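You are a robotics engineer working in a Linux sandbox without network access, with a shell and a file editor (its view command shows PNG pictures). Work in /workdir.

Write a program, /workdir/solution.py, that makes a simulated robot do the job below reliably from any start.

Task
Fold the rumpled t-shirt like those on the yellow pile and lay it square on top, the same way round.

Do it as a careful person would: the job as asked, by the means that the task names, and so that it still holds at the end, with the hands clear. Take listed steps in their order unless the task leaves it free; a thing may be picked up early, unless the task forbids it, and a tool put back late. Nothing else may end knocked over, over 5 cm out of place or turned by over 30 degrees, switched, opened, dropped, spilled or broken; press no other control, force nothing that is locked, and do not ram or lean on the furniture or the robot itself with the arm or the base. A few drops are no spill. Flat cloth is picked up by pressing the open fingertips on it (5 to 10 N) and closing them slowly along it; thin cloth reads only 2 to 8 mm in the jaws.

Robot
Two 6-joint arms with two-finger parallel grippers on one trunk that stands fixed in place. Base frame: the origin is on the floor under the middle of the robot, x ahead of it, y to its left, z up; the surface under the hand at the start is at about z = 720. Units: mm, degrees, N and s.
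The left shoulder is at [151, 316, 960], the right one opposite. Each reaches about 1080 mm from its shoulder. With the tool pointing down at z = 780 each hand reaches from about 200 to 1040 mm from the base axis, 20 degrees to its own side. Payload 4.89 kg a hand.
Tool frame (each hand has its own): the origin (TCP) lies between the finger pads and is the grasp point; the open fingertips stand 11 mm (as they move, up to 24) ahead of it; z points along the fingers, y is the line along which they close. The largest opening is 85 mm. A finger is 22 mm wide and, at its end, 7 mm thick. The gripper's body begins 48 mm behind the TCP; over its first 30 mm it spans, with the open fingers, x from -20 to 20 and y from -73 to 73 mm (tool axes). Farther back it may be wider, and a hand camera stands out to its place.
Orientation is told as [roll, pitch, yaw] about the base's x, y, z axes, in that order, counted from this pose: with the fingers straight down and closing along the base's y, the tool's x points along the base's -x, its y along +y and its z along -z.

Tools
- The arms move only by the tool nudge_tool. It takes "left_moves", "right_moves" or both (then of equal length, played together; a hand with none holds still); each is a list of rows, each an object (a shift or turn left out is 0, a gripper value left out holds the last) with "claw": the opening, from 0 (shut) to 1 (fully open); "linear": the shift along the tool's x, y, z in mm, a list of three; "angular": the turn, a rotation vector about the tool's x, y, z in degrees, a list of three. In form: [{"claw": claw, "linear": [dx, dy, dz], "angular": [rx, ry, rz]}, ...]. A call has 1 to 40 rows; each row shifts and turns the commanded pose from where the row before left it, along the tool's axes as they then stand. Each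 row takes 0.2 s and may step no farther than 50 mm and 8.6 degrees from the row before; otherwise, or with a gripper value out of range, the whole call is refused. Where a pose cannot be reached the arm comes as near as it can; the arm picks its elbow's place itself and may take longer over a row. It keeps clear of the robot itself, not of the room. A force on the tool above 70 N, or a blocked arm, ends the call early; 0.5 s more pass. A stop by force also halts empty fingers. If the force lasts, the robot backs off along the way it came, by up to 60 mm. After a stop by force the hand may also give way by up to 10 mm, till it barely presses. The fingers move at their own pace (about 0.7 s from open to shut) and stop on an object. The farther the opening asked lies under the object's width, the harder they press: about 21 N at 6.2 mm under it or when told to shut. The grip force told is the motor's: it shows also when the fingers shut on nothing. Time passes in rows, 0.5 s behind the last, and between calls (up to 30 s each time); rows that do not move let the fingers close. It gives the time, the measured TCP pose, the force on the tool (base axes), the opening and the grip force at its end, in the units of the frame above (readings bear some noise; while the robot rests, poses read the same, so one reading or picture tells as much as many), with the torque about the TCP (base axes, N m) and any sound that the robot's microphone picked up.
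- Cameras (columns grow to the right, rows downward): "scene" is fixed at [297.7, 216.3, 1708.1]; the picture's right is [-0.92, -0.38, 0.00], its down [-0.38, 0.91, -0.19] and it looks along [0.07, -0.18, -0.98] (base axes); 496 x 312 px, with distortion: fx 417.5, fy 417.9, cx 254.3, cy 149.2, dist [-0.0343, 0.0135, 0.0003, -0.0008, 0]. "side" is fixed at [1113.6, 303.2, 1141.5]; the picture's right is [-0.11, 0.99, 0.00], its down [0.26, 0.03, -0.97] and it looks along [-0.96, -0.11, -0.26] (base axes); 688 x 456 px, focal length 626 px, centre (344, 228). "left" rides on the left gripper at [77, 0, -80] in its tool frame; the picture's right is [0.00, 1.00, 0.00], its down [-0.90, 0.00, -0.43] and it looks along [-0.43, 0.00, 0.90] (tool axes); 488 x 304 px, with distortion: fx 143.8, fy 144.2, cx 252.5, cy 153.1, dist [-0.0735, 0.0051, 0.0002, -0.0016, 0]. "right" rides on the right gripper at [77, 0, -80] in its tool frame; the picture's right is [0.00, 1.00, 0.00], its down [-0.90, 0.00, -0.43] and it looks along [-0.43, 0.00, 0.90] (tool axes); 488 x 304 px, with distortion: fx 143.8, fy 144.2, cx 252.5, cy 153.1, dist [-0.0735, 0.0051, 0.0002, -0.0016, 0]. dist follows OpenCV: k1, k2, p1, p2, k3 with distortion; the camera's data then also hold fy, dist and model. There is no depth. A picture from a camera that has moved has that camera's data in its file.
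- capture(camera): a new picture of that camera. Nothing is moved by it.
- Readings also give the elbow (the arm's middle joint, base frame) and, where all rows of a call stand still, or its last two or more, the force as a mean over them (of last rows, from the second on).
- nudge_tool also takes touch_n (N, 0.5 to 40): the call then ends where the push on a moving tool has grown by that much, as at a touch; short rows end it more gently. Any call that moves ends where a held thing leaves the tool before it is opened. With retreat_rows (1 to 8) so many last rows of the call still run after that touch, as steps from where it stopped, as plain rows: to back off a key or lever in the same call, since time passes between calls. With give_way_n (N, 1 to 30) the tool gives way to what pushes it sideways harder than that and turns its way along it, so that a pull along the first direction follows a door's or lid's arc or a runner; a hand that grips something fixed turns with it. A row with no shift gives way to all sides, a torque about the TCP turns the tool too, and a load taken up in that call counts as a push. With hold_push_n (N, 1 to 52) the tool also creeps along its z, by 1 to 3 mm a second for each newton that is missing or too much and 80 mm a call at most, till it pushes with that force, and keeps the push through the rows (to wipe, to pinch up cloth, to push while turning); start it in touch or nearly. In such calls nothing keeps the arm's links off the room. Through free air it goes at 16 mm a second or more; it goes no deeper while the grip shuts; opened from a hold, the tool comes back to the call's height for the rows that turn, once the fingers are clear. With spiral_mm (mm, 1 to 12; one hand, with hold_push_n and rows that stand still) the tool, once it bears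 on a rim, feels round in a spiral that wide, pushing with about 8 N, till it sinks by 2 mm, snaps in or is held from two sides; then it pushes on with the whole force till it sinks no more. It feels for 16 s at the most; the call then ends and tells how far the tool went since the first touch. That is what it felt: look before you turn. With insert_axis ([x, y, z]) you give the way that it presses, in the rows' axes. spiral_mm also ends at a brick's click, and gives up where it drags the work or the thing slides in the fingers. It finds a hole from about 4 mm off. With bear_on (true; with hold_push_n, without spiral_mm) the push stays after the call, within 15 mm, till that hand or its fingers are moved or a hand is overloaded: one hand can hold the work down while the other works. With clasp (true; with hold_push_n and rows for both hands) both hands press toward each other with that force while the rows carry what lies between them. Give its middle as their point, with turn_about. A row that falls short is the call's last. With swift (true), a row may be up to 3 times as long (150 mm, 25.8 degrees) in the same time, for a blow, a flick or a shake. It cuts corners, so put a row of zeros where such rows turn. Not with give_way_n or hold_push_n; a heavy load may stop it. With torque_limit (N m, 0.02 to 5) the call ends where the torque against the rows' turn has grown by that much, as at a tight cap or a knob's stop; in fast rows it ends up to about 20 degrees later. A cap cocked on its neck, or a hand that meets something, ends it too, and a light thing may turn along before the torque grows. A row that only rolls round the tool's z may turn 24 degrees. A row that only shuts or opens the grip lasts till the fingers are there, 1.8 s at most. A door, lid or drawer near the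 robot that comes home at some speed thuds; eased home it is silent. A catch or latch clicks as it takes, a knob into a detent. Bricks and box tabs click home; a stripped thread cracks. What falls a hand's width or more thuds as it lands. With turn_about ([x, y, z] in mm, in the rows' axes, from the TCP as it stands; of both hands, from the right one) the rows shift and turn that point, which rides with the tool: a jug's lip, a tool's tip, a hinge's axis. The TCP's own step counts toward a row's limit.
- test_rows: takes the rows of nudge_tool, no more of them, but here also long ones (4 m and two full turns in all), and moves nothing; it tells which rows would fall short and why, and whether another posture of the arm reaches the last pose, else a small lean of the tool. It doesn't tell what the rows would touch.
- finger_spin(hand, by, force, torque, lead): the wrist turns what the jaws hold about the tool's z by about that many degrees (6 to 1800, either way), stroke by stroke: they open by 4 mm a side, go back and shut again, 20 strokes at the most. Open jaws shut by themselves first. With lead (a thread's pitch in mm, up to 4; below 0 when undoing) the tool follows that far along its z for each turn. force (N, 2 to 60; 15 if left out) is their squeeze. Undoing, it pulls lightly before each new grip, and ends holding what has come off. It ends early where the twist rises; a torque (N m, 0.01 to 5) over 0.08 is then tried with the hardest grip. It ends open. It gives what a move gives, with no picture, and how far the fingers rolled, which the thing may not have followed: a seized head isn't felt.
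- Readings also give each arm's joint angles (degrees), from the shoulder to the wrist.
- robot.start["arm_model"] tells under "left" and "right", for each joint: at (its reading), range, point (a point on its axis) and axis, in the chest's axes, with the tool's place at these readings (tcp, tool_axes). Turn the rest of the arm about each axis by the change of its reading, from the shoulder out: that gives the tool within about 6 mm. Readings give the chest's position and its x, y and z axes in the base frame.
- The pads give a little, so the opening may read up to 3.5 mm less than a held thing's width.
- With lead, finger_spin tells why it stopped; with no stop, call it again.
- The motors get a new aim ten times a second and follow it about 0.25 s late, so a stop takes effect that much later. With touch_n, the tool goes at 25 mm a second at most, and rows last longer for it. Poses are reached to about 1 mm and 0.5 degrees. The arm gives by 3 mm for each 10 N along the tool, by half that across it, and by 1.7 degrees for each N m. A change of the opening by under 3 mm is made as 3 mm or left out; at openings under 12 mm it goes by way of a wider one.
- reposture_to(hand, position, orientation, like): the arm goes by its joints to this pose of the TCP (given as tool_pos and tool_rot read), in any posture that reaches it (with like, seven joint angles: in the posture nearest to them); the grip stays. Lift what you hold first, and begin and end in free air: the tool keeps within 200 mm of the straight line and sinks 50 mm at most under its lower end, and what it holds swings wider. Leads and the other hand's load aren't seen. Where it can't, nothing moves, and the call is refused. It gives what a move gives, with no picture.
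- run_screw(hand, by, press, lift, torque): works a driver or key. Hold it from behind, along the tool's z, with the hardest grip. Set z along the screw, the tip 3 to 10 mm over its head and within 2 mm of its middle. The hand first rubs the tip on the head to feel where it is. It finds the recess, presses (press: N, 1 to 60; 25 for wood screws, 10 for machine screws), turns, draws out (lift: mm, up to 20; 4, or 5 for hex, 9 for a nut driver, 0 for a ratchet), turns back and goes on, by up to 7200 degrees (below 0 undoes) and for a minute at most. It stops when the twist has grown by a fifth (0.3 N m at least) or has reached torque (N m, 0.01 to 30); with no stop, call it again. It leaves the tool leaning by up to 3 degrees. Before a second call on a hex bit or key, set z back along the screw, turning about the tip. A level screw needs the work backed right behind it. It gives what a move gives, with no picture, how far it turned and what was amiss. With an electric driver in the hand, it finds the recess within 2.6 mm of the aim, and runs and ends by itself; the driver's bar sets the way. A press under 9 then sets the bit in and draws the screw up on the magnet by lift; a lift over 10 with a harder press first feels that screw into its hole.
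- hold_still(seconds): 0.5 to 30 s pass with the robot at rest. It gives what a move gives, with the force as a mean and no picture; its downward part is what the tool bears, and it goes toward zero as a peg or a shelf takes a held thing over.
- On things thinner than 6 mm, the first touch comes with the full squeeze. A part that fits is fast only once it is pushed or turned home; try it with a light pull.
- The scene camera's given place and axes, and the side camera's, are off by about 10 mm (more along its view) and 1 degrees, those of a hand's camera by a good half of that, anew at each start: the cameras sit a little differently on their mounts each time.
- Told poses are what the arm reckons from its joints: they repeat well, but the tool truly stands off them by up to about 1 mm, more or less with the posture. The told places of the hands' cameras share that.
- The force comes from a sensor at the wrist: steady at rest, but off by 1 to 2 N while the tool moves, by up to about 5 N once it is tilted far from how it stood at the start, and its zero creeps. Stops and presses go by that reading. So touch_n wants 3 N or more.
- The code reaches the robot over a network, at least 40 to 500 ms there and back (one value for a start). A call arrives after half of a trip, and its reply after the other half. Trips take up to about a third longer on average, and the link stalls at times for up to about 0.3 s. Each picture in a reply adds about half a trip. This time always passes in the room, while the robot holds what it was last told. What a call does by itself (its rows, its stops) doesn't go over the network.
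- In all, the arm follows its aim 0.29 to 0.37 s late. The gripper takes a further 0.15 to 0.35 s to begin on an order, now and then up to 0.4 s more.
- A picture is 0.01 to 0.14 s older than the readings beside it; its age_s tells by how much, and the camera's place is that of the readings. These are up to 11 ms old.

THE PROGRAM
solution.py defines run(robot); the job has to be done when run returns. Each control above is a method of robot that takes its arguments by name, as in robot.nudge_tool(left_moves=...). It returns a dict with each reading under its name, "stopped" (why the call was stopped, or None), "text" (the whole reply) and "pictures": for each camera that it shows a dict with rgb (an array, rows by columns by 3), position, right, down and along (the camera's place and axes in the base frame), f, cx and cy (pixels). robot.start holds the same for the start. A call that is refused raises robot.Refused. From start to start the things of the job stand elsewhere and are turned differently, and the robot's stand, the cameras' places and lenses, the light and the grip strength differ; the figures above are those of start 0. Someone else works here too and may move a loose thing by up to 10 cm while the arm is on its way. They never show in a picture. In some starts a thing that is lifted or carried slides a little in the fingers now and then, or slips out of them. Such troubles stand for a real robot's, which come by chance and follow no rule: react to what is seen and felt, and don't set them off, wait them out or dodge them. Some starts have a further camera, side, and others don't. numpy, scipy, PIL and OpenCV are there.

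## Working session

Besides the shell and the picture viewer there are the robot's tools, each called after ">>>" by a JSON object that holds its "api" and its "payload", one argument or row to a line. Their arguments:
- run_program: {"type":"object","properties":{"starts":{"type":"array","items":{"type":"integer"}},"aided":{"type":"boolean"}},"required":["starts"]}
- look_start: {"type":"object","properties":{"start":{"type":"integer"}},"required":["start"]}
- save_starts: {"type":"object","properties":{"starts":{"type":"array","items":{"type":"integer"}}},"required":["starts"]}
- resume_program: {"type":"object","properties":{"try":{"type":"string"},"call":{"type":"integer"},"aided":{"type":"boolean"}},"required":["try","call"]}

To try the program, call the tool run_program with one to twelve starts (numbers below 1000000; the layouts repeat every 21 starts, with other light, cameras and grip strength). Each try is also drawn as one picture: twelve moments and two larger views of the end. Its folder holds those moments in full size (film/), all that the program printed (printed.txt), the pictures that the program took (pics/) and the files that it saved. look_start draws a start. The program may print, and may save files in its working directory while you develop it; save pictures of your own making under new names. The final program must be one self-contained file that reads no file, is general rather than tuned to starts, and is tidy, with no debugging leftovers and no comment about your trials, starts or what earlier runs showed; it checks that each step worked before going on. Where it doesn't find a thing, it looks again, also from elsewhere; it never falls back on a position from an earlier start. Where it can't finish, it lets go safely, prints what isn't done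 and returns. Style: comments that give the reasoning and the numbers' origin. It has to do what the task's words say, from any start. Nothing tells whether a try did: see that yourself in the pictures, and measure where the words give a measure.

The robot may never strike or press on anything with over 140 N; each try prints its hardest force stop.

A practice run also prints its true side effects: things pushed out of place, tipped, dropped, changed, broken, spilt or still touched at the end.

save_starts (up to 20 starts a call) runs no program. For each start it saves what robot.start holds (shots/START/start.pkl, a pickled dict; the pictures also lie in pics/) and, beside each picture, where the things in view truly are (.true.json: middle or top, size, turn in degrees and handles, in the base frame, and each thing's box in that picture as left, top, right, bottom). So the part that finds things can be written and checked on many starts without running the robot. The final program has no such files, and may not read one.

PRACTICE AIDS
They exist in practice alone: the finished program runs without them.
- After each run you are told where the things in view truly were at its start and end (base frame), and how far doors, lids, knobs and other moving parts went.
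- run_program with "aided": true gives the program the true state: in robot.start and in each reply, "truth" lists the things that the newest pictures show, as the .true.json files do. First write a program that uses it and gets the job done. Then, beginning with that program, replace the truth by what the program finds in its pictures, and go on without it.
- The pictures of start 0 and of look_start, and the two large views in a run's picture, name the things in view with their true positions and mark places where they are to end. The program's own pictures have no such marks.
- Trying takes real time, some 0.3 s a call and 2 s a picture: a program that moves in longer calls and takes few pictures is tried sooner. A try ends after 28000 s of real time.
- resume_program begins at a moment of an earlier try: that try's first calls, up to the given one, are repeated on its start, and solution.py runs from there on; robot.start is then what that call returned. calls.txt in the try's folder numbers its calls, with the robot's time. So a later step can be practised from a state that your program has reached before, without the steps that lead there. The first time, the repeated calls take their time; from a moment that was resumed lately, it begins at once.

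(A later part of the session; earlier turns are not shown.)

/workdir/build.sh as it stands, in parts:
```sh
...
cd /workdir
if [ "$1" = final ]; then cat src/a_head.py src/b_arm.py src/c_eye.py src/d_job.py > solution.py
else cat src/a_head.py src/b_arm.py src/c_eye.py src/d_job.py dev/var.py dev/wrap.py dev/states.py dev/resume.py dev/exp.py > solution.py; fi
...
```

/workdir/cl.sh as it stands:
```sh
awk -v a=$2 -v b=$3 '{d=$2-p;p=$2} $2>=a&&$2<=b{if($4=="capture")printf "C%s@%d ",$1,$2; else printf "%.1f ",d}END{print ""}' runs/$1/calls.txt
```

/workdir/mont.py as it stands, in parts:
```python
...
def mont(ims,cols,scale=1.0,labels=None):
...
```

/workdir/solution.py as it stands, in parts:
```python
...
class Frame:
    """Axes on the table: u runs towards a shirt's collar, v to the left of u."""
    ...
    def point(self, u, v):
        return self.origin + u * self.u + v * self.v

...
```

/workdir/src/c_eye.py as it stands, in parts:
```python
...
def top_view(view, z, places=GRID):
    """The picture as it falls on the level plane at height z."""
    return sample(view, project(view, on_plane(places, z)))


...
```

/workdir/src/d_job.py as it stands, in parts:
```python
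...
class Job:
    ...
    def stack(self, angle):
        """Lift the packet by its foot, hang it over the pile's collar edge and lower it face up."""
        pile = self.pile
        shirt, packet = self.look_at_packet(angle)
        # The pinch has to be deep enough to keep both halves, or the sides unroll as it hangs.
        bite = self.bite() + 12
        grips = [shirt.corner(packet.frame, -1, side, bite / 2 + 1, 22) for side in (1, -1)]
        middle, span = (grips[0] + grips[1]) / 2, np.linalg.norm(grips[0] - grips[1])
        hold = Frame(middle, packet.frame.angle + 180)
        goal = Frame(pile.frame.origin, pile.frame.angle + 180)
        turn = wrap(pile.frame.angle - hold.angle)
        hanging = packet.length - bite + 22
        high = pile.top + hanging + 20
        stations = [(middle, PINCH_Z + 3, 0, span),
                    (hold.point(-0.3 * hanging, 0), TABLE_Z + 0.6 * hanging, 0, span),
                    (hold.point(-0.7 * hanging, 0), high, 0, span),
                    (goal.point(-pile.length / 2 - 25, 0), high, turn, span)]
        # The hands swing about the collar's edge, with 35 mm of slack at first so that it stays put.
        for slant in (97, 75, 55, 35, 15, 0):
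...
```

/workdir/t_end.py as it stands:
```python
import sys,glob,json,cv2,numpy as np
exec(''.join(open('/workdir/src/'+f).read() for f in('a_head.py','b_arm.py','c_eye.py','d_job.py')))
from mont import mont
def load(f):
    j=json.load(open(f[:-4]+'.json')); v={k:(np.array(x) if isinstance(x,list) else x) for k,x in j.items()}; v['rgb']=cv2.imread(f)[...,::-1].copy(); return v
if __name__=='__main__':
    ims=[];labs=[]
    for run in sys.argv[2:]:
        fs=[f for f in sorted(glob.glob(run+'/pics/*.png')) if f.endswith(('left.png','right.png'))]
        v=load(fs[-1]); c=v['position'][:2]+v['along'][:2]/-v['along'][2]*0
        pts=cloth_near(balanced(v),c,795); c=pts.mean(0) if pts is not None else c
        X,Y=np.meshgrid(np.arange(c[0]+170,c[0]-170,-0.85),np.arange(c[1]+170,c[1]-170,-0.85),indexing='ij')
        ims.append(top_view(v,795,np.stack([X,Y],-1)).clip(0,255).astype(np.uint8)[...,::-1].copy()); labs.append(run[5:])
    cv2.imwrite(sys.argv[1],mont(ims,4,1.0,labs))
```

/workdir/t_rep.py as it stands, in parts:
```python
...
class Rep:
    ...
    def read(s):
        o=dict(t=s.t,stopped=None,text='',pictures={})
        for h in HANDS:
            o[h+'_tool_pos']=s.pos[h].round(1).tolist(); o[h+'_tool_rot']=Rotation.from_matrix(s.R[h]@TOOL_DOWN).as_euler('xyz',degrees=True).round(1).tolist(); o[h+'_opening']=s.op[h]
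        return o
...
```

```bash
cd /workdir && sed -i "s/    P.sort(key=lambda x:x\['centre'\]\[2\]); fr=.*/    P.sort(key=lambda x:x['centre'][2])\n    if P: fr=Frame(P[-1]['centre'][:2],P[-1]['yaw']+90)\n    else: pts=cloth_near(v,o,top+14); fr=fit_box(pts,Frame(pts.mean(0),a),top).frame/" t_back.py && python3 t_back.py tmp/back.png runs/028_*
```

```text
runs/028_start281 centre [-4. -6.] neck [119. -19.] moved [(26, -8.0), (24, -9.0), (22, -8.0)]
runs/028_start298 centre [-3.  5.] neck [115.  -8.] moved []
runs/028_start302 centre [ -5. -11.] neck [126. -32.] moved [(13, -10.0), (9, -11.0), (11, -11.0)]
runs/028_start319 centre [-10. -11.] neck [119. -33.] moved [(20, -4.0), (12, -4.0), (15, -4.0)]
runs/028_start323 centre [  3. -13.] neck [124. -53.] moved [(24, -9.0), (22, -10.0), (23, -9.0)]
runs/028_start340 centre [ -6. -34.] neck [114. -24.] moved [(28, -20.0)]
runs/028_start344 centre [-7. -7.] neck [116.  -3.] moved [(19, -11.0), (17, -11.0), (18, -11.0)]
runs/028_start365 centre [-2. -6.] neck [123.   2.] moved [(14, -10.0), (16, -11.0), (9, -9.0)]
runs/028_start386 centre [-10.  -6.] neck [123.  -9.] moved [(11, -10.0), (10, -11.0), (11, -10.0)]
```

View /workdir/tmp/back.png

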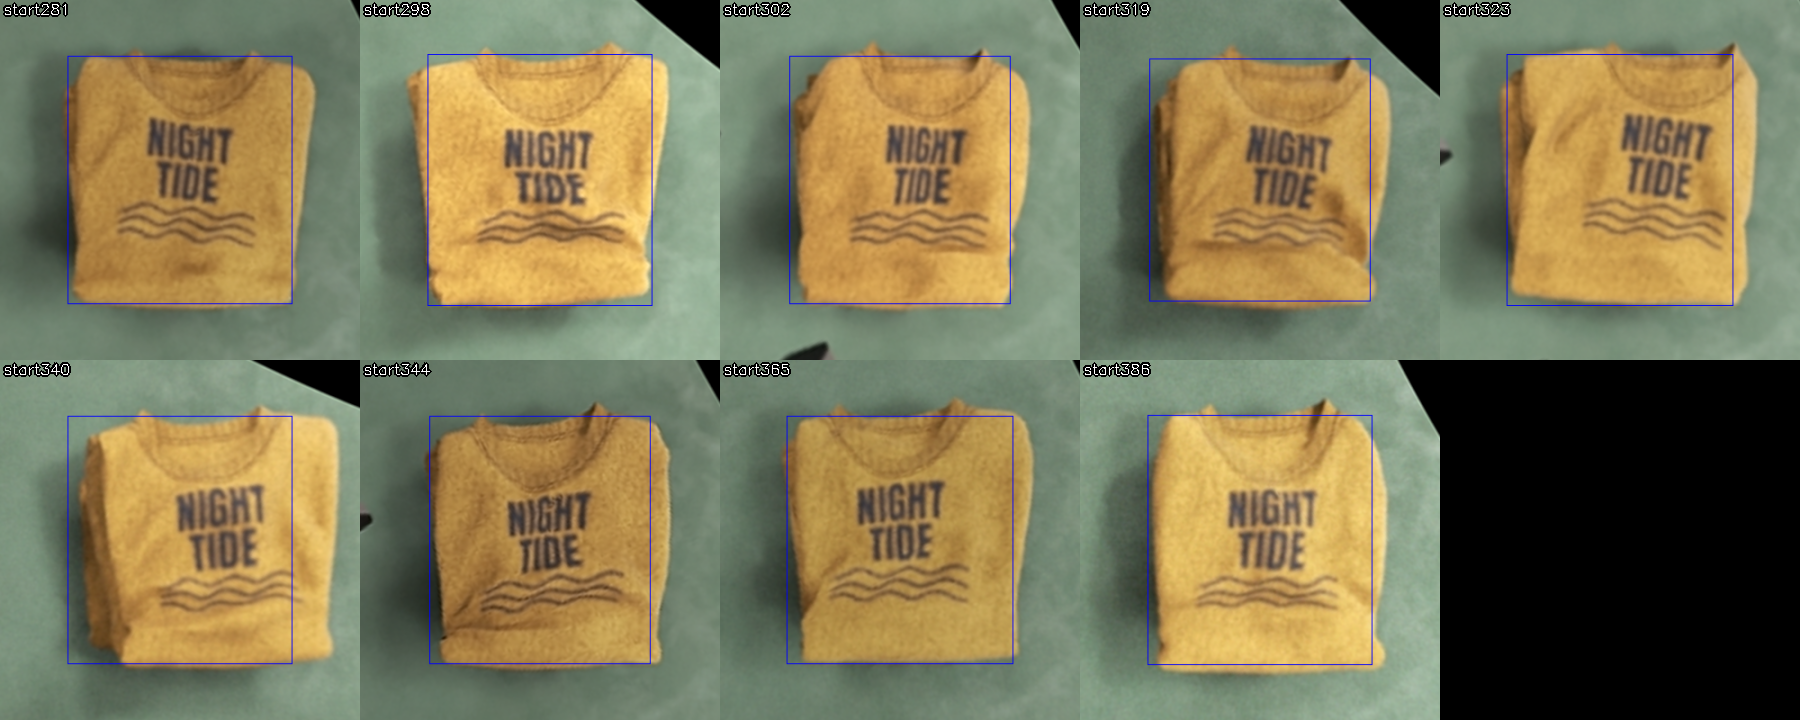

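```bash
cd /workdir && python3 - <<'EOF'
p='src/d_job.py'; s=open(p).read()
old='''        goal = Frame(pile.frame.origin, pile.frame.angle + 180)
'''
new='''        # Over a pile that is drawn in, one arm is fully stretched, and the packet lands 5 mm to that side.
        aside = 5 * np.clip(pile.frame.angle / 45, -1, 1) if self.home else 0
        goal = Frame(pile.frame.point(0, aside), pile.frame.angle + 180)
'''
assert old in s; s=s.replace(old,new); open(p,'w').write(s)
EOF
./build.sh && bash mockall.sh 1 4 8 13 2>&1 | tail -30; ./build.sh final; awk 'length>120{print FILENAME": "FNR": "length}' solution.py; python3 - <<'EOF'
import ast,re,collections
src=open('/workdir/solution.py').read(); t=ast.parse(src)
words=collections.Counter(re.findall(r'[A-Za-z_]\w*',src))
for n in ast.walk(t):
    names=[]
    if isinstance(n,(ast.FunctionDef,ast.ClassDef)): names=[n.name]+([a.arg for a in n.args.args] if isinstance(n,ast.FunctionDef) else [])
    elif isinstance(n,ast.Name) and isinstance(n.ctx,ast.Store): names=[n.id]
    elif isinstance(n,ast.alias): names=[n.asname or n.name]
    for x in names:
        if words[x]<2 and x not in('run','__init__'): print('unused',x)
for f in ast.walk(t):
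    if isinstance(f,ast.FunctionDef):
        st={n.id for n in ast.walk(f) if isinstance(n,ast.Name) and isinstance(n.ctx,ast.Store)}|{a.arg for a in f.args.args}
        ld={n.id for n in ast.walk(f) if isinstance(n,ast.Name) and isinstance(n.ctx,ast.Load)}
        if st-ld-{'_','self'}: print(f.name,st-ld-{'_','self'})
EOF
grep -n -i "open(\|pickle\|log(\|start [0-9]\|trial" solution.py
```

```text
1774 solution.py
== 4 1
pile [852.  16.] 55
pile [782.  74.] 45
318 None [24.0, 1.0, 0.94, -20.0, 8.0, 0.0, 0.67, -0.76, -0.74, 0.94]
pile [972. -47.] 70
pile [1072.  -74.] 81
cpu 8.4 t 354
322 293 260 170 170 137 137 128 128 54 63 70 51  ([715,-70], 0) ([540,-305], -90) ([540,205], 90) ([725,-70], 0) ([581,147], 95) ([818,-70], 0)
== 8 1
pile [783. -44.] 51
pile [763. -28.] 45
321 None [24.0, 0.99, 0.94, -20.0, 8.0, 0.0, 1.83, 0.41, 0.41, 0.41]
pile [958. -96.] 96
pile [990. -92.] 103
cpu 7.5 t 350
295 301 250 157 157 116 116 118 118 57 70 68 55  ([715,-90], 0) ([540,-335], -90) ([540,175], 90) ([715,-90], 0) ([571,137], 95) ([798,-80], 0)
== 13 1
278 None [24.0, 1.0, 0.94, -20.0, 8.0, 0.0, 0.87, 0.66, 0.57, 0.58]
cpu 7.5 t 285
301 248 305 214 214 82 82 70 70 102 111 69 67  ([755,40], 0) ([463,300], 110) ([616,-186], -75) ([725,50], 0) ([560,298], 90) ([717,41], -5)
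1599 solution.py
930:        shade = np.log(self.brightness(box.frame, u, v, 1) + 5)
```

```bash
cd /workdir && rm -rf src_029 && cp -r src src_029 && cp solution.py final_029.py && python3 -c "
import runpy; m=runpy.run_path('solution.py'); print(m['run'], m['TIME_LIMIT'])"
```

```text
<function run at 0x7fb6c383d8a0> 1800
```

>>> {"api": "run_program", "payload": {
  "starts": [264,265,266,267,268,269,270,271,272,273,403,407]
}}

```text
start 264: the program ran to its end; ended at 1665 s after 528 calls; force stops 0; side effects: none; picture: runs/029_start264/film.png
truly, at the start (base frame, mm): tour t-shirt middle [394.0, 192.0, 757.0], its own corners (two of the hem, then the upper outer ends) [[373.0, 109.0, 722.0], [368.0, 202.0, 722.0], [497.0, 193.0, 721.0], [312.0, 145.0, 721.0]], the middle of its top edge [474.0, 268.0, 727.0], 17% lying open
truly, at the end (base frame, mm): tour t-shirt middle [429.0, -307.0, 796.0], its own corners (two of the hem, then the upper outer ends) [[547.0, -260.0, 794.0], [536.0, -361.0, 789.0], [490.0, -296.0, 799.0], [462.0, -275.0, 793.0]], the middle of its top edge [551.0, -292.0, 791.0], 26% lying open; folded tour t-shirt middle [441.0, -314.0, 772.0], turned -93.0 degrees; folded tour t-shirt middle [438.0, -316.0, 751.0], turned -92.0 degrees; folded tour t-shirt middle [444.0, -323.0, 730.0], turned -95.0 degrees
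The shirt lies folded on the pile.

start 265: the program ran to its end; ended at 824 s after 253 calls; force stops 0; side effects: none; picture: runs/029_start265/film.png
truly, at the start (base frame, mm): tour t-shirt middle [400.0, 193.0, 757.0], its own corners (two of the hem, then the upper outer ends) [[412.0, 109.0, 722.0], [372.0, 194.0, 722.0], [495.0, 233.0, 721.0], [342.0, 119.0, 721.0]], the middle of its top edge [446.0, 295.0, 727.0], 17% lying open
truly, at the end (base frame, mm): tour t-shirt middle [497.0, -319.0, 796.0], its own corners (two of the hem, then the upper outer ends) [[634.0, -296.0, 797.0], [560.0, -402.0, 792.0], [506.0, -341.0, 802.0], [523.0, -339.0, 792.0]], the middle of its top edge [610.0, -376.0, 780.0], 27% lying open; folded tour t-shirt middle [501.0, -318.0, 772.0], turned -115.0 degrees; folded tour t-shirt middle [498.0, -316.0, 751.0], turned -114.0 degrees; folded tour t-shirt middle [501.0, -321.0, 730.0], turned -116.0 degrees
The shirt lies folded on the pile.

start 266: the program ran to its end; ended at 960 s after 294 calls; force stops 0; side effects: none; picture: runs/029_start266/film.png
truly, at the start (base frame, mm): tour t-shirt middle [370.0, 214.0, 757.0], its own corners (two of the hem, then the upper outer ends) [[332.0, 138.0, 722.0], [347.0, 230.0, 722.0], [471.0, 193.0, 721.0], [280.0, 186.0, 721.0]], the middle of its top edge [465.0, 272.0, 727.0], 17% lying open
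truly, at the end (base frame, mm): tour t-shirt middle [522.0, -326.0, 795.0], its own corners (two of the hem, then the upper outer ends) [[641.0, -316.0, 793.0], [597.0, -425.0, 788.0], [553.0, -325.0, 799.0], [559.0, -322.0, 787.0]], the middle of its top edge [643.0, -380.0, 778.0], 29% lying open; folded tour t-shirt middle [528.0, -330.0, 772.0], turned -113.0 degrees; folded tour t-shirt middle [526.0, -330.0, 751.0], turned -112.0 degrees; folded tour t-shirt middle [529.0, -335.0, 730.0], turned -114.0 degrees
The shirt lies folded on the pile.

start 267: the program ran to its end; ended at 503 s after 180 calls; force stops 0; side effects: none; picture: runs/029_start267/film.png
truly, at the start (base frame, mm): tour t-shirt middle [423.0, 231.0, 757.0], its own corners (two of the hem, then the upper outer ends) [[418.0, 146.0, 722.0], [396.0, 237.0, 722.0], [524.0, 252.0, 721.0], [352.0, 170.0, 721.0]], the middle of its top edge [488.0, 322.0, 727.0], 17% lying open
truly, at the end (base frame, mm): tour t-shirt middle [465.0, -320.0, 796.0], its own corners (two of the hem, then the upper outer ends) [[579.0, -312.0, 798.0], [565.0, -367.0, 797.0], [514.0, -306.0, 797.0], [492.0, -332.0, 796.0]], the middle of its top edge [578.0, -360.0, 787.0], 26% lying open; folded tour t-shirt middle [476.0, -323.0, 772.0], turned -107.0 degrees; folded tour t-shirt middle [473.0, -328.0, 751.0], turned -106.0 degrees; folded tour t-shirt middle [478.0, -333.0, 730.0], turned -108.0 degrees
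The shirt lies folded on the pile.

start 268: the program ran to its end; ended at 576 s after 178 calls; force stops 0; side effects: none; picture: runs/029_start268/film.png
truly, at the start (base frame, mm): tour t-shirt middle [397.0, 214.0, 757.0], its own corners (two of the hem, then the upper outer ends) [[374.0, 132.0, 722.0], [372.0, 225.0, 722.0], [500.0, 213.0, 721.0], [314.0, 169.0, 721.0]], the middle of its top edge [479.0, 289.0, 727.0], 17% lying open
truly, at the end (base frame, mm): tour t-shirt middle [330.0, -425.0, 795.0], its own corners (two of the hem, then the upper outer ends) [[449.0, -375.0, 797.0], [436.0, -477.0, 789.0], [389.0, -395.0, 801.0], [349.0, -473.0, 791.0]], the middle of its top edge [457.0, -433.0, 785.0], 28% lying open; folded tour t-shirt middle [345.0, -425.0, 772.0], turned -95.0 degrees; folded tour t-shirt middle [342.0, -428.0, 751.0], turned -94.0 degrees; folded tour t-shirt middle [348.0, -436.0, 730.0], turned -96.0 degrees
The shirt lies folded on the pile.

start 269: the program ran to its end; ended at 643 s after 216 calls; force stops 0; side effects: none; picture: runs/029_start269/film.png
truly, at the start (base frame, mm): tour t-shirt middle [373.0, 196.0, 757.0], its own corners (two of the hem, then the upper outer ends) [[383.0, 111.0, 722.0], [346.0, 196.0, 722.0], [469.0, 234.0, 721.0], [313.0, 123.0, 721.0]], the middle of its top edge [421.0, 296.0, 727.0], 17% lying open
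truly, at the end (base frame, mm): tour t-shirt middle [375.0, -356.0, 796.0], its own corners (two of the hem, then the upper outer ends) [[491.0, -312.0, 787.0], [467.0, -410.0, 792.0], [391.0, -319.0, 793.0], [390.0, -402.0, 792.0]], the middle of its top edge [508.0, -349.0, 779.0], 27% lying open; folded tour t-shirt middle [384.0, -359.0, 772.0], turned -94.0 degrees; folded tour t-shirt middle [381.0, -361.0, 751.0], turned -93.0 degrees; folded tour t-shirt middle [387.0, -369.0, 730.0], turned -96.0 degrees
The shirt lies folded on the pile.

start 270: the program ran to its end; ended at 372 s after 126 calls; force stops 0; side effects: none; picture: runs/029_start270/film.png
truly, at the start (base frame, mm): tour t-shirt middle [421.0, 211.0, 757.0], its own corners (two of the hem, then the upper outer ends) [[387.0, 133.0, 722.0], [398.0, 225.0, 722.0], [523.0, 196.0, 721.0], [333.0, 178.0, 721.0]], the middle of its top edge [513.0, 274.0, 727.0], 17% lying open; folded tour t-shirt middle [411.0, -293.0, 772.0], turned -101.0 degrees; folded tour t-shirt middle [409.0, -301.0, 751.0], turned -100.0 degrees; folded tour t-shirt middle [414.0, -307.0, 730.0], turned -103.0 degrees
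truly, at the end (base frame, mm): tour t-shirt middle [403.0, -297.0, 796.0], its own corners (two of the hem, then the upper outer ends) [[526.0, -273.0, 788.0], [494.0, -362.0, 790.0], [445.0, -314.0, 793.0], [422.0, -347.0, 790.0]], the middle of its top edge [525.0, -311.0, 783.0], 26% lying open; folded tour t-shirt middle [409.0, -297.0, 772.0], turned -102.0 degrees; folded tour t-shirt middle [409.0, -301.0, 751.0], turned -100.0 degrees; folded tour t-shirt middle [414.0, -307.0, 730.0], turned -103.0 degrees
The shirt lies folded on the pile.

start 271: the program ran to its end; ended at 335 s after 120 calls; force stops 0; side effects: none; picture: runs/029_start271/film.png
truly, at the start (base frame, mm): tour t-shirt middle [478.0, 193.0, 757.0], its own corners (two of the hem, then the upper outer ends) [[491.0, 109.0, 722.0], [450.0, 193.0, 722.0], [572.0, 235.0, 721.0], [421.0, 118.0, 721.0]], the middle of its top edge [521.0, 296.0, 727.0], 17% lying open
truly, at the end (base frame, mm): tour t-shirt middle [442.0, -377.0, 795.0], its own corners (two of the hem, then the upper outer ends) [[541.0, -321.0, 784.0], [541.0, -417.0, 790.0], [445.0, -372.0, 800.0], [498.0, -351.0, 802.0]], the middle of its top edge [565.0, -350.0, 772.0], 28% lying open; folded tour t-shirt middle [441.0, -379.0, 772.0], turned -82.0 degrees; folded tour t-shirt middle [441.0, -373.0, 751.0], turned -81.0 degrees; folded tour t-shirt middle [449.0, -378.0, 730.0], turned -84.0 degrees
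The shirt lies folded on the pile.

start 272: the program ran to its end; ended at 933 s after 313 calls; force stops 0; side effects: none; picture: runs/029_start272/film.png
truly, at the start (base frame, mm): tour t-shirt middle [479.0, 194.0, 757.0], its own corners (two of the hem, then the upper outer ends) [[445.0, 116.0, 722.0], [456.0, 208.0, 722.0], [581.0, 178.0, 721.0], [391.0, 161.0, 721.0]], the middle of its top edge [571.0, 256.0, 727.0], 17% lying open
truly, at the end (base frame, mm): tour t-shirt middle [555.0, -368.0, 795.0], its own corners (two of the hem, then the upper outer ends) [[658.0, -295.0, 790.0], [668.0, -398.0, 795.0], [591.0, -336.0, 792.0], [580.0, -372.0, 789.0]], the middle of its top edge [677.0, -338.0, 782.0], 28% lying open; folded tour t-shirt middle [562.0, -372.0, 772.0], turned -81.0 degrees; folded tour t-shirt middle [563.0, -367.0, 751.0], turned -80.0 degrees; folded tour t-shirt middle [570.0, -371.0, 730.0], turned -82.0 degrees
The shirt lies folded on the pile.

start 273: the program ran to its end; ended at 632 s after 222 calls; force stops 0; side effects: none; picture: runs/029_start273/film.png
truly, at the start (base frame, mm): tour t-shirt middle [374.0, 290.0, 757.0], its own corners (two of the hem, then the upper outer ends) [[342.0, 212.0, 722.0], [350.0, 305.0, 722.0], [476.0, 278.0, 721.0], [286.0, 255.0, 721.0]], the middle of its top edge [464.0, 356.0, 727.0], 17% lying open
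truly, at the end (base frame, mm): tour t-shirt middle [359.0, -327.0, 796.0], its own corners (two of the hem, then the upper outer ends) [[455.0, -270.0, 795.0], [467.0, -339.0, 795.0], [371.0, -293.0, 797.0], [388.0, -348.0, 794.0]], the middle of its top edge [484.0, -289.0, 782.0], 26% lying open; folded tour t-shirt middle [370.0, -327.0, 772.0], turned -76.0 degrees; folded tour t-shirt middle [370.0, -322.0, 751.0], turned -75.0 degrees; folded tour t-shirt middle [377.0, -326.0, 730.0], turned -77.0 degrees
The shirt lies folded on the pile.

start 403: the program ran to its end; ended at 434 s after 127 calls; force stops 0; side effects: none; picture: runs/029_start403/film.png
truly, at the start (base frame, mm): tour t-shirt middle [527.0, -144.0, 757.0], its own corners (two of the hem, then the upper outer ends) [[612.0, -136.0, 722.0], [526.0, -172.0, 722.0], [491.0, -48.0, 721.0], [599.0, -206.0, 721.0]], the middle of its top edge [428.0, -95.0, 727.0], 17% lying open
truly, at the end (base frame, mm): tour t-shirt middle [1064.0, -71.0, 795.0], its own corners (two of the hem, then the upper outer ends) [[1010.0, 59.0, 792.0], [1143.0, 29.0, 789.0], [1061.0, -15.0, 798.0], [1093.0, -36.0, 793.0]], the middle of its top edge [1124.0, 43.0, 785.0], 29% lying open
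The shirt lies folded on the pile.

start 407: the program ran to its end; ended at 626 s after 209 calls; force stops 0; side effects: none; picture: runs/029_start407/film.png
truly, at the start (base frame, mm): tour t-shirt middle [467.0, -234.0, 757.0], its own corners (two of the hem, then the upper outer ends) [[548.0, -261.0, 722.0], [455.0, -259.0, 722.0], [472.0, -132.0, 721.0], [508.0, -319.0, 721.0]], the middle of its top edge [396.0, -149.0, 727.0], 17% lying open
truly, at the end (base frame, mm): tour t-shirt middle [979.0, -76.0, 795.0], its own corners (two of the hem, then the upper outer ends) [[927.0, 27.0, 788.0], [1065.0, 27.0, 784.0], [968.0, -15.0, 795.0], [971.0, -72.0, 791.0]], the middle of its top edge [976.0, 50.0, 772.0], 29% lying open
The shirt lies folded on the pile.
```

```bash
cd /workdir && cmp solution.py final_029.py && python3 t_end.py tmp/end29.png runs/029_* && python3 - <<'EOF'
import numpy as np
D={264:((429,-307),(551,-292),(441,-314),-93),265:((497,-319),(610,-376),(501,-318),-115),266:((522,-326),(643,-380),(528,-330),-113),267:((465,-320),(578,-360),(476,-323),-107),268:((330,-425),(457,-433),(345,-425),-95),269:((375,-356),(508,-349),(384,-359),-94),270:((403,-297),(525,-311),(409,-297),-102),271:((442,-377),(565,-350),(441,-379),-82),272:((555,-368),(677,-338),(562,-372),-81),273:((359,-327),(484,-289),(370,-327),-76)}
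for s,(c,n,p,a) in D.items():
    a=np.radians(a+90); R=np.array([[np.cos(a),np.sin(a)],[-np.sin(a),np.cos(a)]])
    print(s,'centre',np.round(R@np.subtract(c,p)),'neck',np.round(R@np.subtract(n,p)))
EOF
```

```text
264 centre [-12.   6.] neck [109.  28.]
265 centre [-3. -3.] neck [123.  -7.]
266 centre [-7.  1.] neck [125.  -1.]
267 centre [-11.  -0.] neck [108.  -6.]
268 centre [-15.  -1.] neck [112.   2.]
269 centre [-9.  2.] neck [123.  19.]
270 centre [-6. -1.] neck [116.  10.]
271 centre [1. 2.] neck [127.  11.]
272 centre [-6.  5.] neck [119.  16.]
273 centre [-11.   3.] neck [120.   9.]
```

View /workdir/tmp/end29.png

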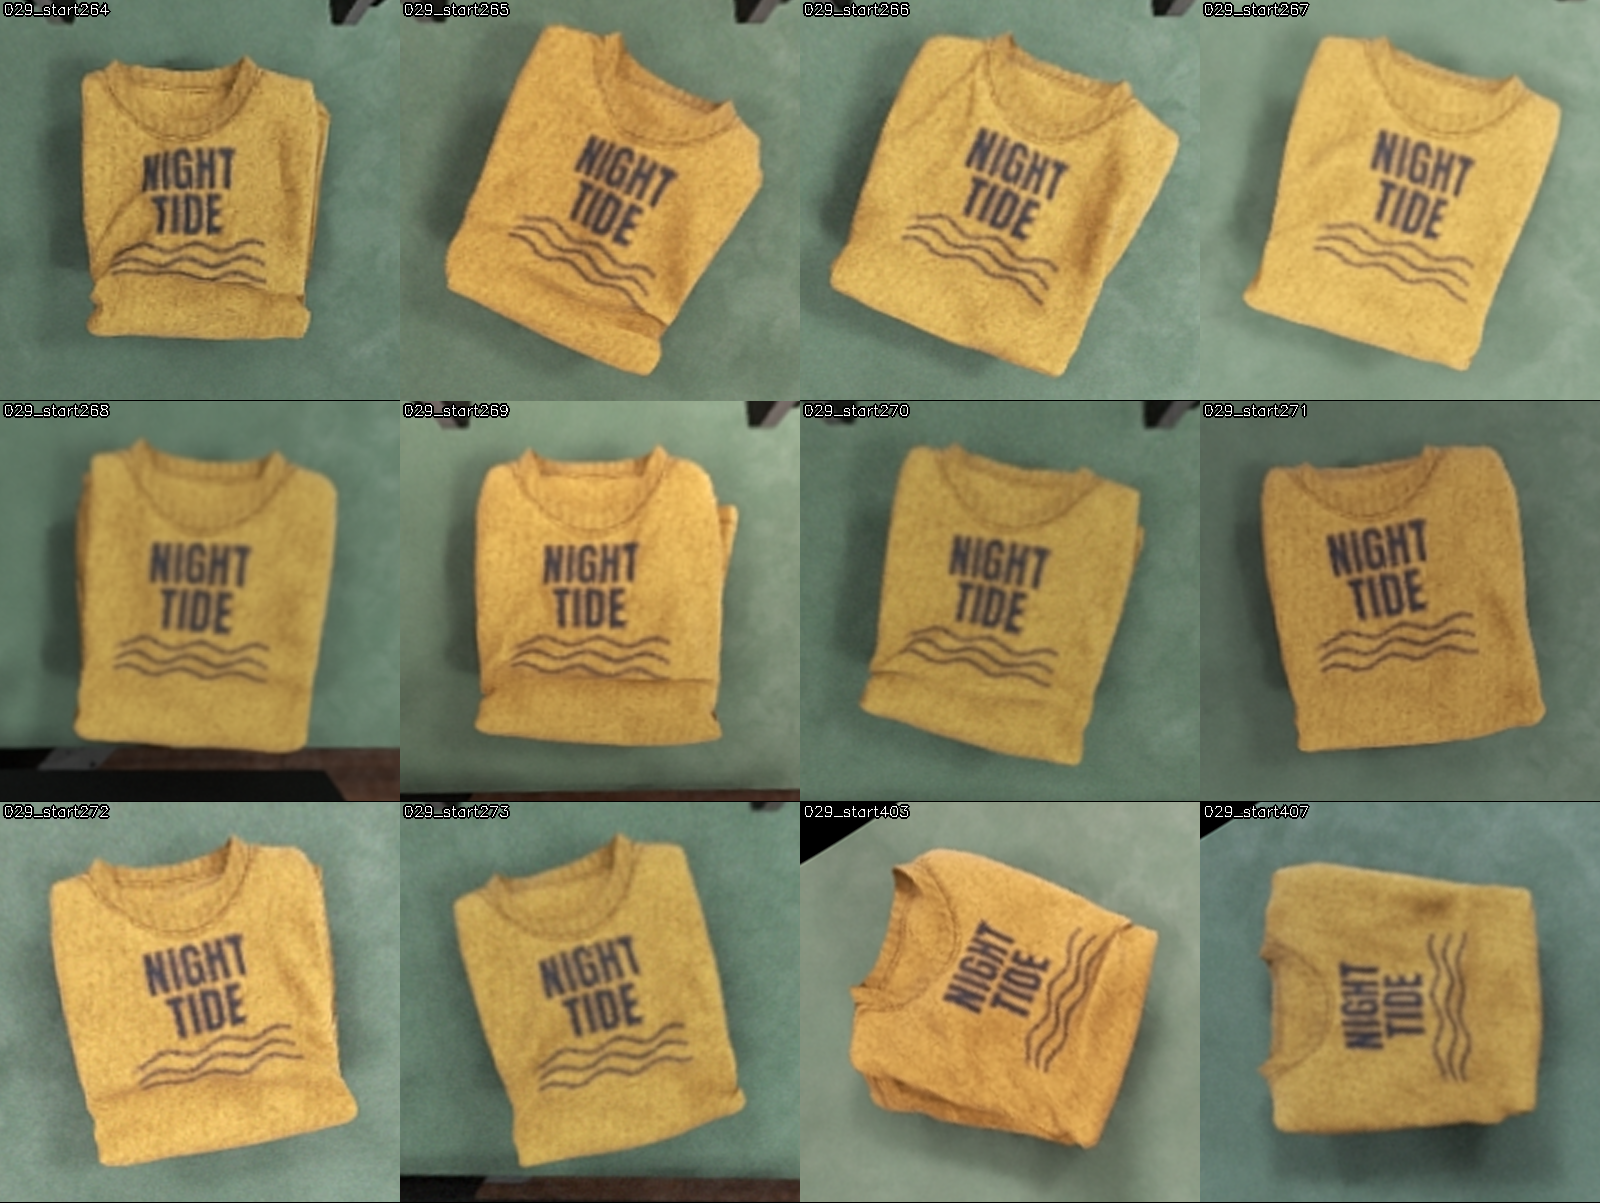

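View /workdir/runs/029_start264/film.png

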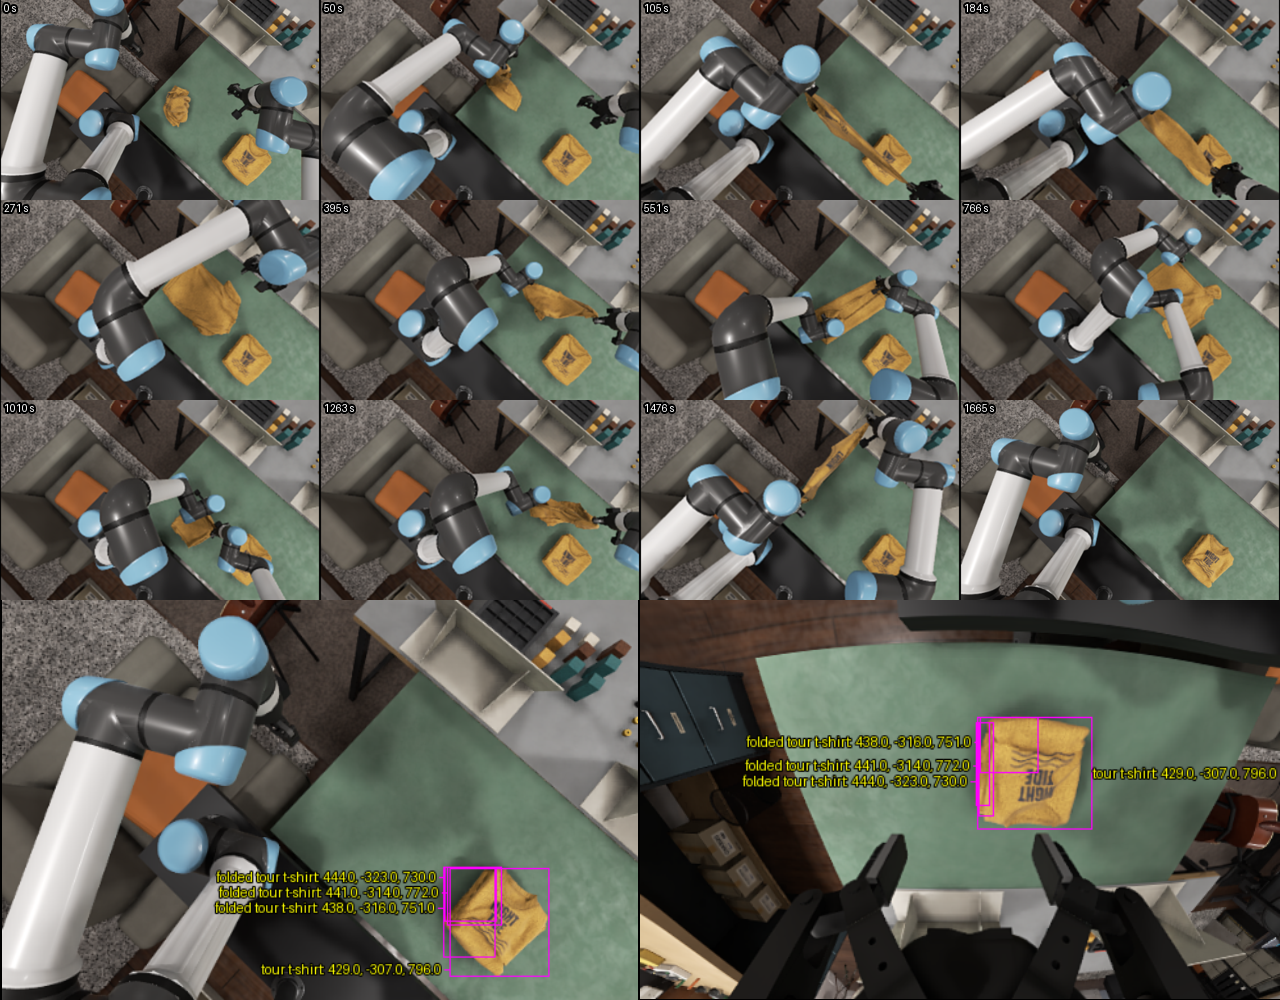

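```bash
cd /workdir && cat t_sum.py | head -30; timeout 550 python3 t_sum.py runs/029_start264 runs/029_start265 runs/029_start266 runs/029_start272 runs/029_start269 runs/029_start407 2>&1 | cut -c1-1800
```

```text
from t_rep import *
for run in sys.argv[1:]:
    print('==',run); r,j=surveyed(run); out=[]
    for f,c in list(zip(r.fs[2:],r.caps))[r.i-2:]:
        v=load(f); h='left' if 'left' in f else 'right'
        if v['position'][2]<1200: out.append('%d.'%c[1]); continue
        o=j.loose_cloth(remounted(balanced(v),j.mounts[h]),80*80)
        if not o: out.append('%d:none'%c[1]); continue
        o=o[0]; hem=o.hem()
        if not hem: out.append('%d:-(%.2f)'%(c[1],o.area/FLAT_AREA)); continue
        g=[s*hem.local(o.sleeve(hem,s,45))[1] for s in (1,-1)]; u,vv=hem.local(o.points).T
        out.append('%d:%s%s@%d(%.2f,L%d,r%d,%d,%d)'%(c[1],'U' if o.is_face_up(hem) else 'D','S' if o.is_spread(hem) else 'x',hem.angle,o.area/FLAT_AREA,u.max(),min(vv.max(),-vv.min()),*g))
    print(' '.join(out))
== runs/029_start264
table 0.1 [ 178. -908.  879.  340.] pile [ 438. -313.] -4 232 211 774.0 fence inf
26:-(0.16) 49. 84. 116:-(0.59) 117:-(0.59) 150:-(0.57) 152:-(0.56) 173. 200. 236:-(0.49) 237:-(0.49) 271:-(0.79) 302:Ux@89(0.75,L372,r238,219,188) 333:Ux@87(0.87,L444,r220,203,196) 364:-(0.75) 381. 414:-(0.58) 447:Dx@3(0.70,L354,r261,239,239) 480:US@-88(0.94,L477,r228,203,243) 508:DS@161(0.95,L486,r212,194,188) 509:DS@161(0.95,L488,r213,194,188) 533:-(0.73) 559:-(0.53) 586. 589. 592. 624. 627. 628. 648. 679. 710:-(0.39) 715:-(0.39) 750:Ux@-95(0.81,L429,r211,220,188) 786:Dx@-85(0.90,L483,r195,186,172) 821:Dx@-178(0.82,L419,r226,221,203) 856:DS@-88(0.96,L488,r228,205,227) 890:US@85(0.97,L490,r221,234,197) 921:DS@160(0.97,L489,r224,200,231) 923:DS@160(0.97,L489,r226,202,228)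 940:-(0.77) 960:-(0.52) 987. 992. 995. 1029. 1031. 1033. 1058. 1090. 1123. 1157. 1188:-(0.53) 1189:-(0.53) 1224:-(0.47) 1226:-(0.47) 1250. 1286. 1317:-(0.52) 1319:-(0.52) 1363:Ux@156(0.89,L474,r218,192,209) 1364:Ux@156(0.89,L474,r218,193,205) 1396:Ux@0(0.79,L393,r232,237,209) 1423:DS@-88(0.93,L477,r209,166,207) 1454:Ux@85(0.86,L460,r196,202,173) 1486:Dx@-93(0.74,L390,r234,222,210) 1516:US@89(0.95,L485,r228,204,205) 1548:DS@162(0.96,L483,r230,212,205) 1550:DS@162(0.96,L482,r229,214,205) 1572:-(0.75) 1595:-(0.50) 1621. 1625. 1629. 1660. 1662.
== runs/029_start265
table 0.0 [ 178. -910.  880.  340.] pile [ 497. -317.] -25 231 210 776.0 fence inf
29:-(0.16) 53. 91. 124:-(0.60) 126:-(0.60) 160:Dx@0(0.74,L369,r259,240,234) 189:US@-90(0.96,L471,r242,220,247) 227:Dx@170(0.93,L484,r182,250,155) 258:Ux@-2(0.74,L366,r213,191,254) 288:US@-89(0.96,L483,r216,186,201) 315:DS@169(0.98,L486,r254,241,230) 317:DS@169(0.98,L487,r256,241,228) 341:-(0.73) 364:-(0.50) 391. 397:-(0.29) 419. 454. 483:-(0.54) 485:-(0.54) 522:Ux@5(0.73,L364,r252,230,248) 556:US@-89(0.96,L480,r220,186,196) 591:DS@175(0.93,L485,r206,177,160) 623:Ux@2(0.79,L396,r214,184,195) 661:US@-89(0.96,L474,r230,232,206) 696:DS@171(0.97,L488,r226,201,228) 698:DS@171(0.97,L488,r226,199,228) 722:-(0.72) 747:-(0.50) 776. 780. 785. 817. 820.
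== runs/029_start266
table 0.1 [ 229. -810.  931.  437.] pile [ 527. -330.] -23 230 209 776.0 fence inf
31:-(0.16) 54. 89. 122:-(0.67) 140. 174:-(0.53) 176:-(0.53) 202. 237. 263:-(0.69) 294:Dx@0(0.74,L360,r261,237,250) 325:US@-89(0.96,L478,r250,227,235) 355:DS@-180(0.98,L478,r261,235,243) 357:DS@-180(0.98,L478,r259,235,244) 381:-(0.72) 407:-(0.48) 429. 435:-(0.24) 454. 466. 483:-(0.13) 506. 522. 538:-(0.15) 563. 593. 625:-(0.60) 628:-(0.60) 670:Dx@0(0.71,L373,r253,239,226) 706:US@-88(0.94,L474,r252,227,227) 737:Dx@-175(0.88,L491,r211,203,186) 768:Ux@0(0.77,L366,r264,239,248) 805:US@-91(0.96,L477,r216,183,220) 841:DS@-179(0.94,L488,r220,227,195) 844:DS@-179(0.94,L488,r220,229,193) 863:-(0.73) 886:-(0.54) 913. 917. 920. 955. 957.
== runs/029_start272
table 0.1 [ 228. -859.  931.  389.] pile [ 561. -373.] 9 233 210 774.0 fence inf
25:-(0.16) 46. 81. 114. 145:-(0.45) 147:-(0.44) 168. 194:-(0.63) 195:-(0.63) 226:Ux@0(0.76,L374,r262,242,238) 254:US@-90(0.95,L485,r216,198,190) 286:Dx@178(0.93,L489,r183,208,134) 318:Ux@6(0.81,L408,r239,213,229) 350:US@-88(0.96,L476,r221,199,224) 381:DS@177(0.92,L488,r207,226,148) 399. 433. 463. 495:-(0.55) 497:-(0.55) 528:Ux@3(0.74,L395,r234,211,238) 556:Ux@-87(0.90,L471,r197,174,198) 586:Ux@83(0.76,L414,r212,219,188) 614:DS@89(0.91,L471,r207,184,183) 646:Ux@-87(0.89,L474,r197,172,199) 678:Dx@83(0.75,L415,r223,231,197) 699. 727:-(0.55) 728:-(0.55) 754:Dx@-8(0.70,L365,r261,245,237) 756:Dx@-8(0.70,L363,r261,244,237) 789:US@-90(0.96,L471,r258,237,232) 822:DS@-178(0.95,L480,r225,237,201) 824:DS@-178(0.96,L480,r227,236,202) 842:-(0.72) 867:-(0.52) 888. 893. 897. 928. 930.
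== runs/029_start269
table -0.0 [ 178. -809.  879.  439.] pile [ 380. -359.] -4 231 211 774.0 fence inf
23:-(0.16) 45. 74. 108. 135:-(0.52) 139:-(0.52) 163:Dx@0(0.73,L368,r259,244,234) 193:US@-91(0.95,L478,r242,217,245) 227:DS@-177(0.96,L480,r255,230,237) 228:DS@-177(0.96,L479,r256,231,236) 251:-(0.73) 274:-(0.50) 303. 306. 310. 343. 345. 346. 371. 403. 432:-(0.61) 461:Dx@1(0.71,L355,r264,240,248) 488:US@-89(0.94,L477,r233,208,236) 522:DS@-180(0.97,L485,r252,228,239) 524:DS@-180(0.97,L485,r250,224,241) 551:-(0.73) 571:-(0.51) 598. 601. 604. 639. 641.
== runs/029_start407
table -0.0 [ 309. -372. 1396.  331.] pile [991. -93.] 104 230 211 776.0 fence 301.43350417624987
33:-(0.16) 50. 85. 120. 154. 185. 217:-(0.64) 219:-(0.64) 236. 261:-(0.54) 263:-(0.54) 291:Ux@-12(0.78,L436,r223,225,199) 318:US@-79(0.93,L473,r208,167,190) 345:Dx@180(0.86,L472,r197,201,175) 377:Ux@-3(0.69,L354,r218,195,257) 411:US@-80(0.94,L477,r216,180,194) 445:DS@182(0.96,L486,r225,242,199) 446:DS@181(0.96,L483,r221,247,194) 467:-(0.72) 485:-(0.51) 510. 515. 537. 542. 575. 580. 582. 603. 620.
```

```bash
cd /workdir && timeout 500 python3 t_sum.py runs/029_start267 runs/029_start268 runs/029_start270 runs/029_start271 runs/029_start273 runs/029_start403 2>&1 | grep -v ^table | cut -c1-900; bash cl.sh runs/029_start266 425 545 | head -60; python3 - <<'EOF'
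import sys; sys.argv=['x']
from t_end import *
ims=[];labs=[]
for run,c,a in(('269',(384,-359),-4),('264',(441,-314),-3)):
    fs=[f for f in sorted(glob.glob(f'runs/029_start{run}/pics/*.png')) if f.endswith(('left.png','right.png'))]
    for f in fs[-2:]:
        v=load(f); fr=Frame(c,a); U,V=np.meshgrid(np.arange(160,-160,-.7),np.arange(160,-160,-.7),indexing='ij')
        im=top_view(v,788,fr.origin+U[...,None]*fr.u+V[...,None]*fr.v).clip(0,255).astype(np.uint8)[...,::-1].copy()
        px=lambda u,w:(int((160-w)/.7),int((160-u)/.7)); cv2.rectangle(im,px(116,106),px(-116,-106),(255,0,0),1)
        ims.append(im); labs.append(run+' '+f.split('/')[-1])
cv2.imwrite('tmp/z.png',mont(ims,4,1.0,labs))
EOF
```

```text
== runs/029_start267
25:-(0.16) 41. 70. 104. 132. 162. 188:-(0.57) 221:Dx@0(0.75,L371,r261,241,237) 249:Ux@-90(0.88,L456,r195,148,233) 277:Dx@-2(0.75,L388,r208,234,174) 307:Ux@-88(0.88,L455,r205,164,212) 339:Dx@-5(0.79,L402,r258,233,233) 368:US@-87(0.92,L473,r223,198,224) 400:DS@160(0.99,L482,r259,234,236) 401:DS@160(0.99,L482,r260,234,235) 421:-(0.71) 441:-(0.50) 465. 468. 471. 499. 500.
== runs/029_start268
30:-(0.16) 53. 88. 123. 158:-(0.54) 160:-(0.54) 191:Ux@0(0.73,L361,r254,250,229) 224. 258:-(0.64) 290:Ux@1(0.74,L362,r264,239,242) 323:US@-89(0.94,L481,r206,179,205) 355:Dx@-180(0.94,L491,r191,243,165) 388:Ux@-5(0.72,L369,r249,226,248) 420:US@-89(0.98,L483,r222,190,221) 455:DS@-177(0.98,L488,r233,209,239) 457:DS@-178(0.98,L488,r234,209,238) 480:-(0.77) 504:-(0.50) 531. 535. 538. 571. 573.
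== runs/029_start270
28:-(0.16) 50. 86. 114:-(0.74) 132. 164:-(0.66) 197:Dx@-4(0.72,L367,r254,254,230) 231:US@-91(0.95,L477,r249,224,238) 260:DS@-177(0.99,L484,r250,222,237) 262:DS@182(0.99,L487,r248,220,240) 282:-(0.77) 306:-(0.50) 333. 336. 340. 367. 369.
== runs/029_start271
23:-(0.16) 41. 75. 108. 132:-(0.55) 167:Dx@0(0.72,L358,r261,238,246) 199:US@-92(0.93,L485,r227,204,217) 228:DS@180(0.92,L483,r220,210,195) 229:DS@179(0.92,L480,r216,213,191) 247:-(0.72) 270:-(0.52) 291. 295. 298. 331. 332.
== runs/029_start273
25:-(0.16) 47. 77. 108:-(0.50) 135:Dx@5(0.65,L338,r253,240,229) 164:US@-89(0.97,L478,r246,220,242) 198:DS@175(0.98,L482,r258,234,233) 200:DS@175(0.98,L482,r256,236,231) 222:-(0.74) 242:-(0.48) 264. 269:-(0.25) 291. 321. 346:-(0.53) 348:-(0.53) 375:Ux@3(0.73,L362,r259,235,253) 405:US@-90(0.95,L479,r220,183,207) 435:Dx@176(0.90,L463,r206,221,165) 460:Ux@1(0.78,L379,r233,191,238) 494:US@-90(0.96,L477,r220,225,189) 526:DS@173(0.96,L484,r244,229,219) 527:DS@173(0.97,L485,r245,229,220) 546:-(0.74) 568:-(0.50) 590. 593. 596. 628. 630.
== runs/029_start403
39:-(0.16) 61. 99. 134. 170:Dx@-7(0.66,L357,r254,231,249) 207:US@80(0.95,L484,r238,213,216) 243:DS@-180(0.98,L487,r251,237,226) 245:DS@179(0.98,L485,r251,237,226) 269:-(0.71) 295:-(0.51) 324. 330. 358. 363. 392. 394. 396. 428.awk: fatal: cannot open file `runs/runs/029_start266/calls.txt' for reading: No such file or directory
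```

View /workdir/tmp/z.png

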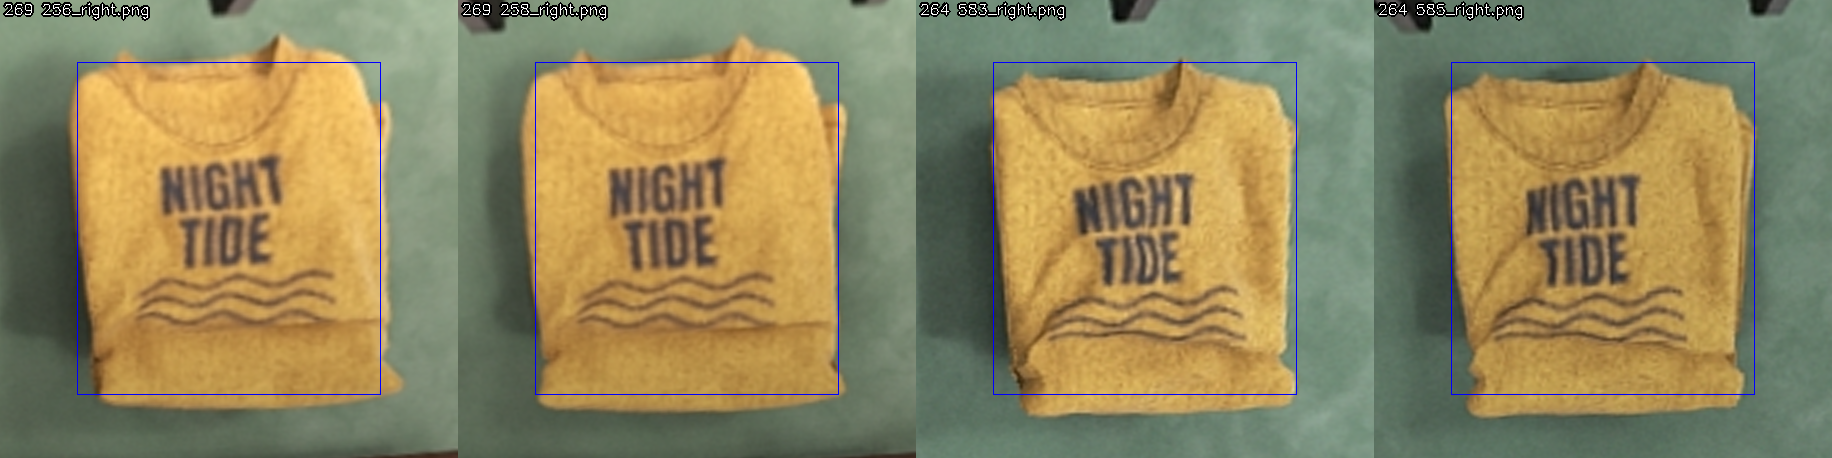

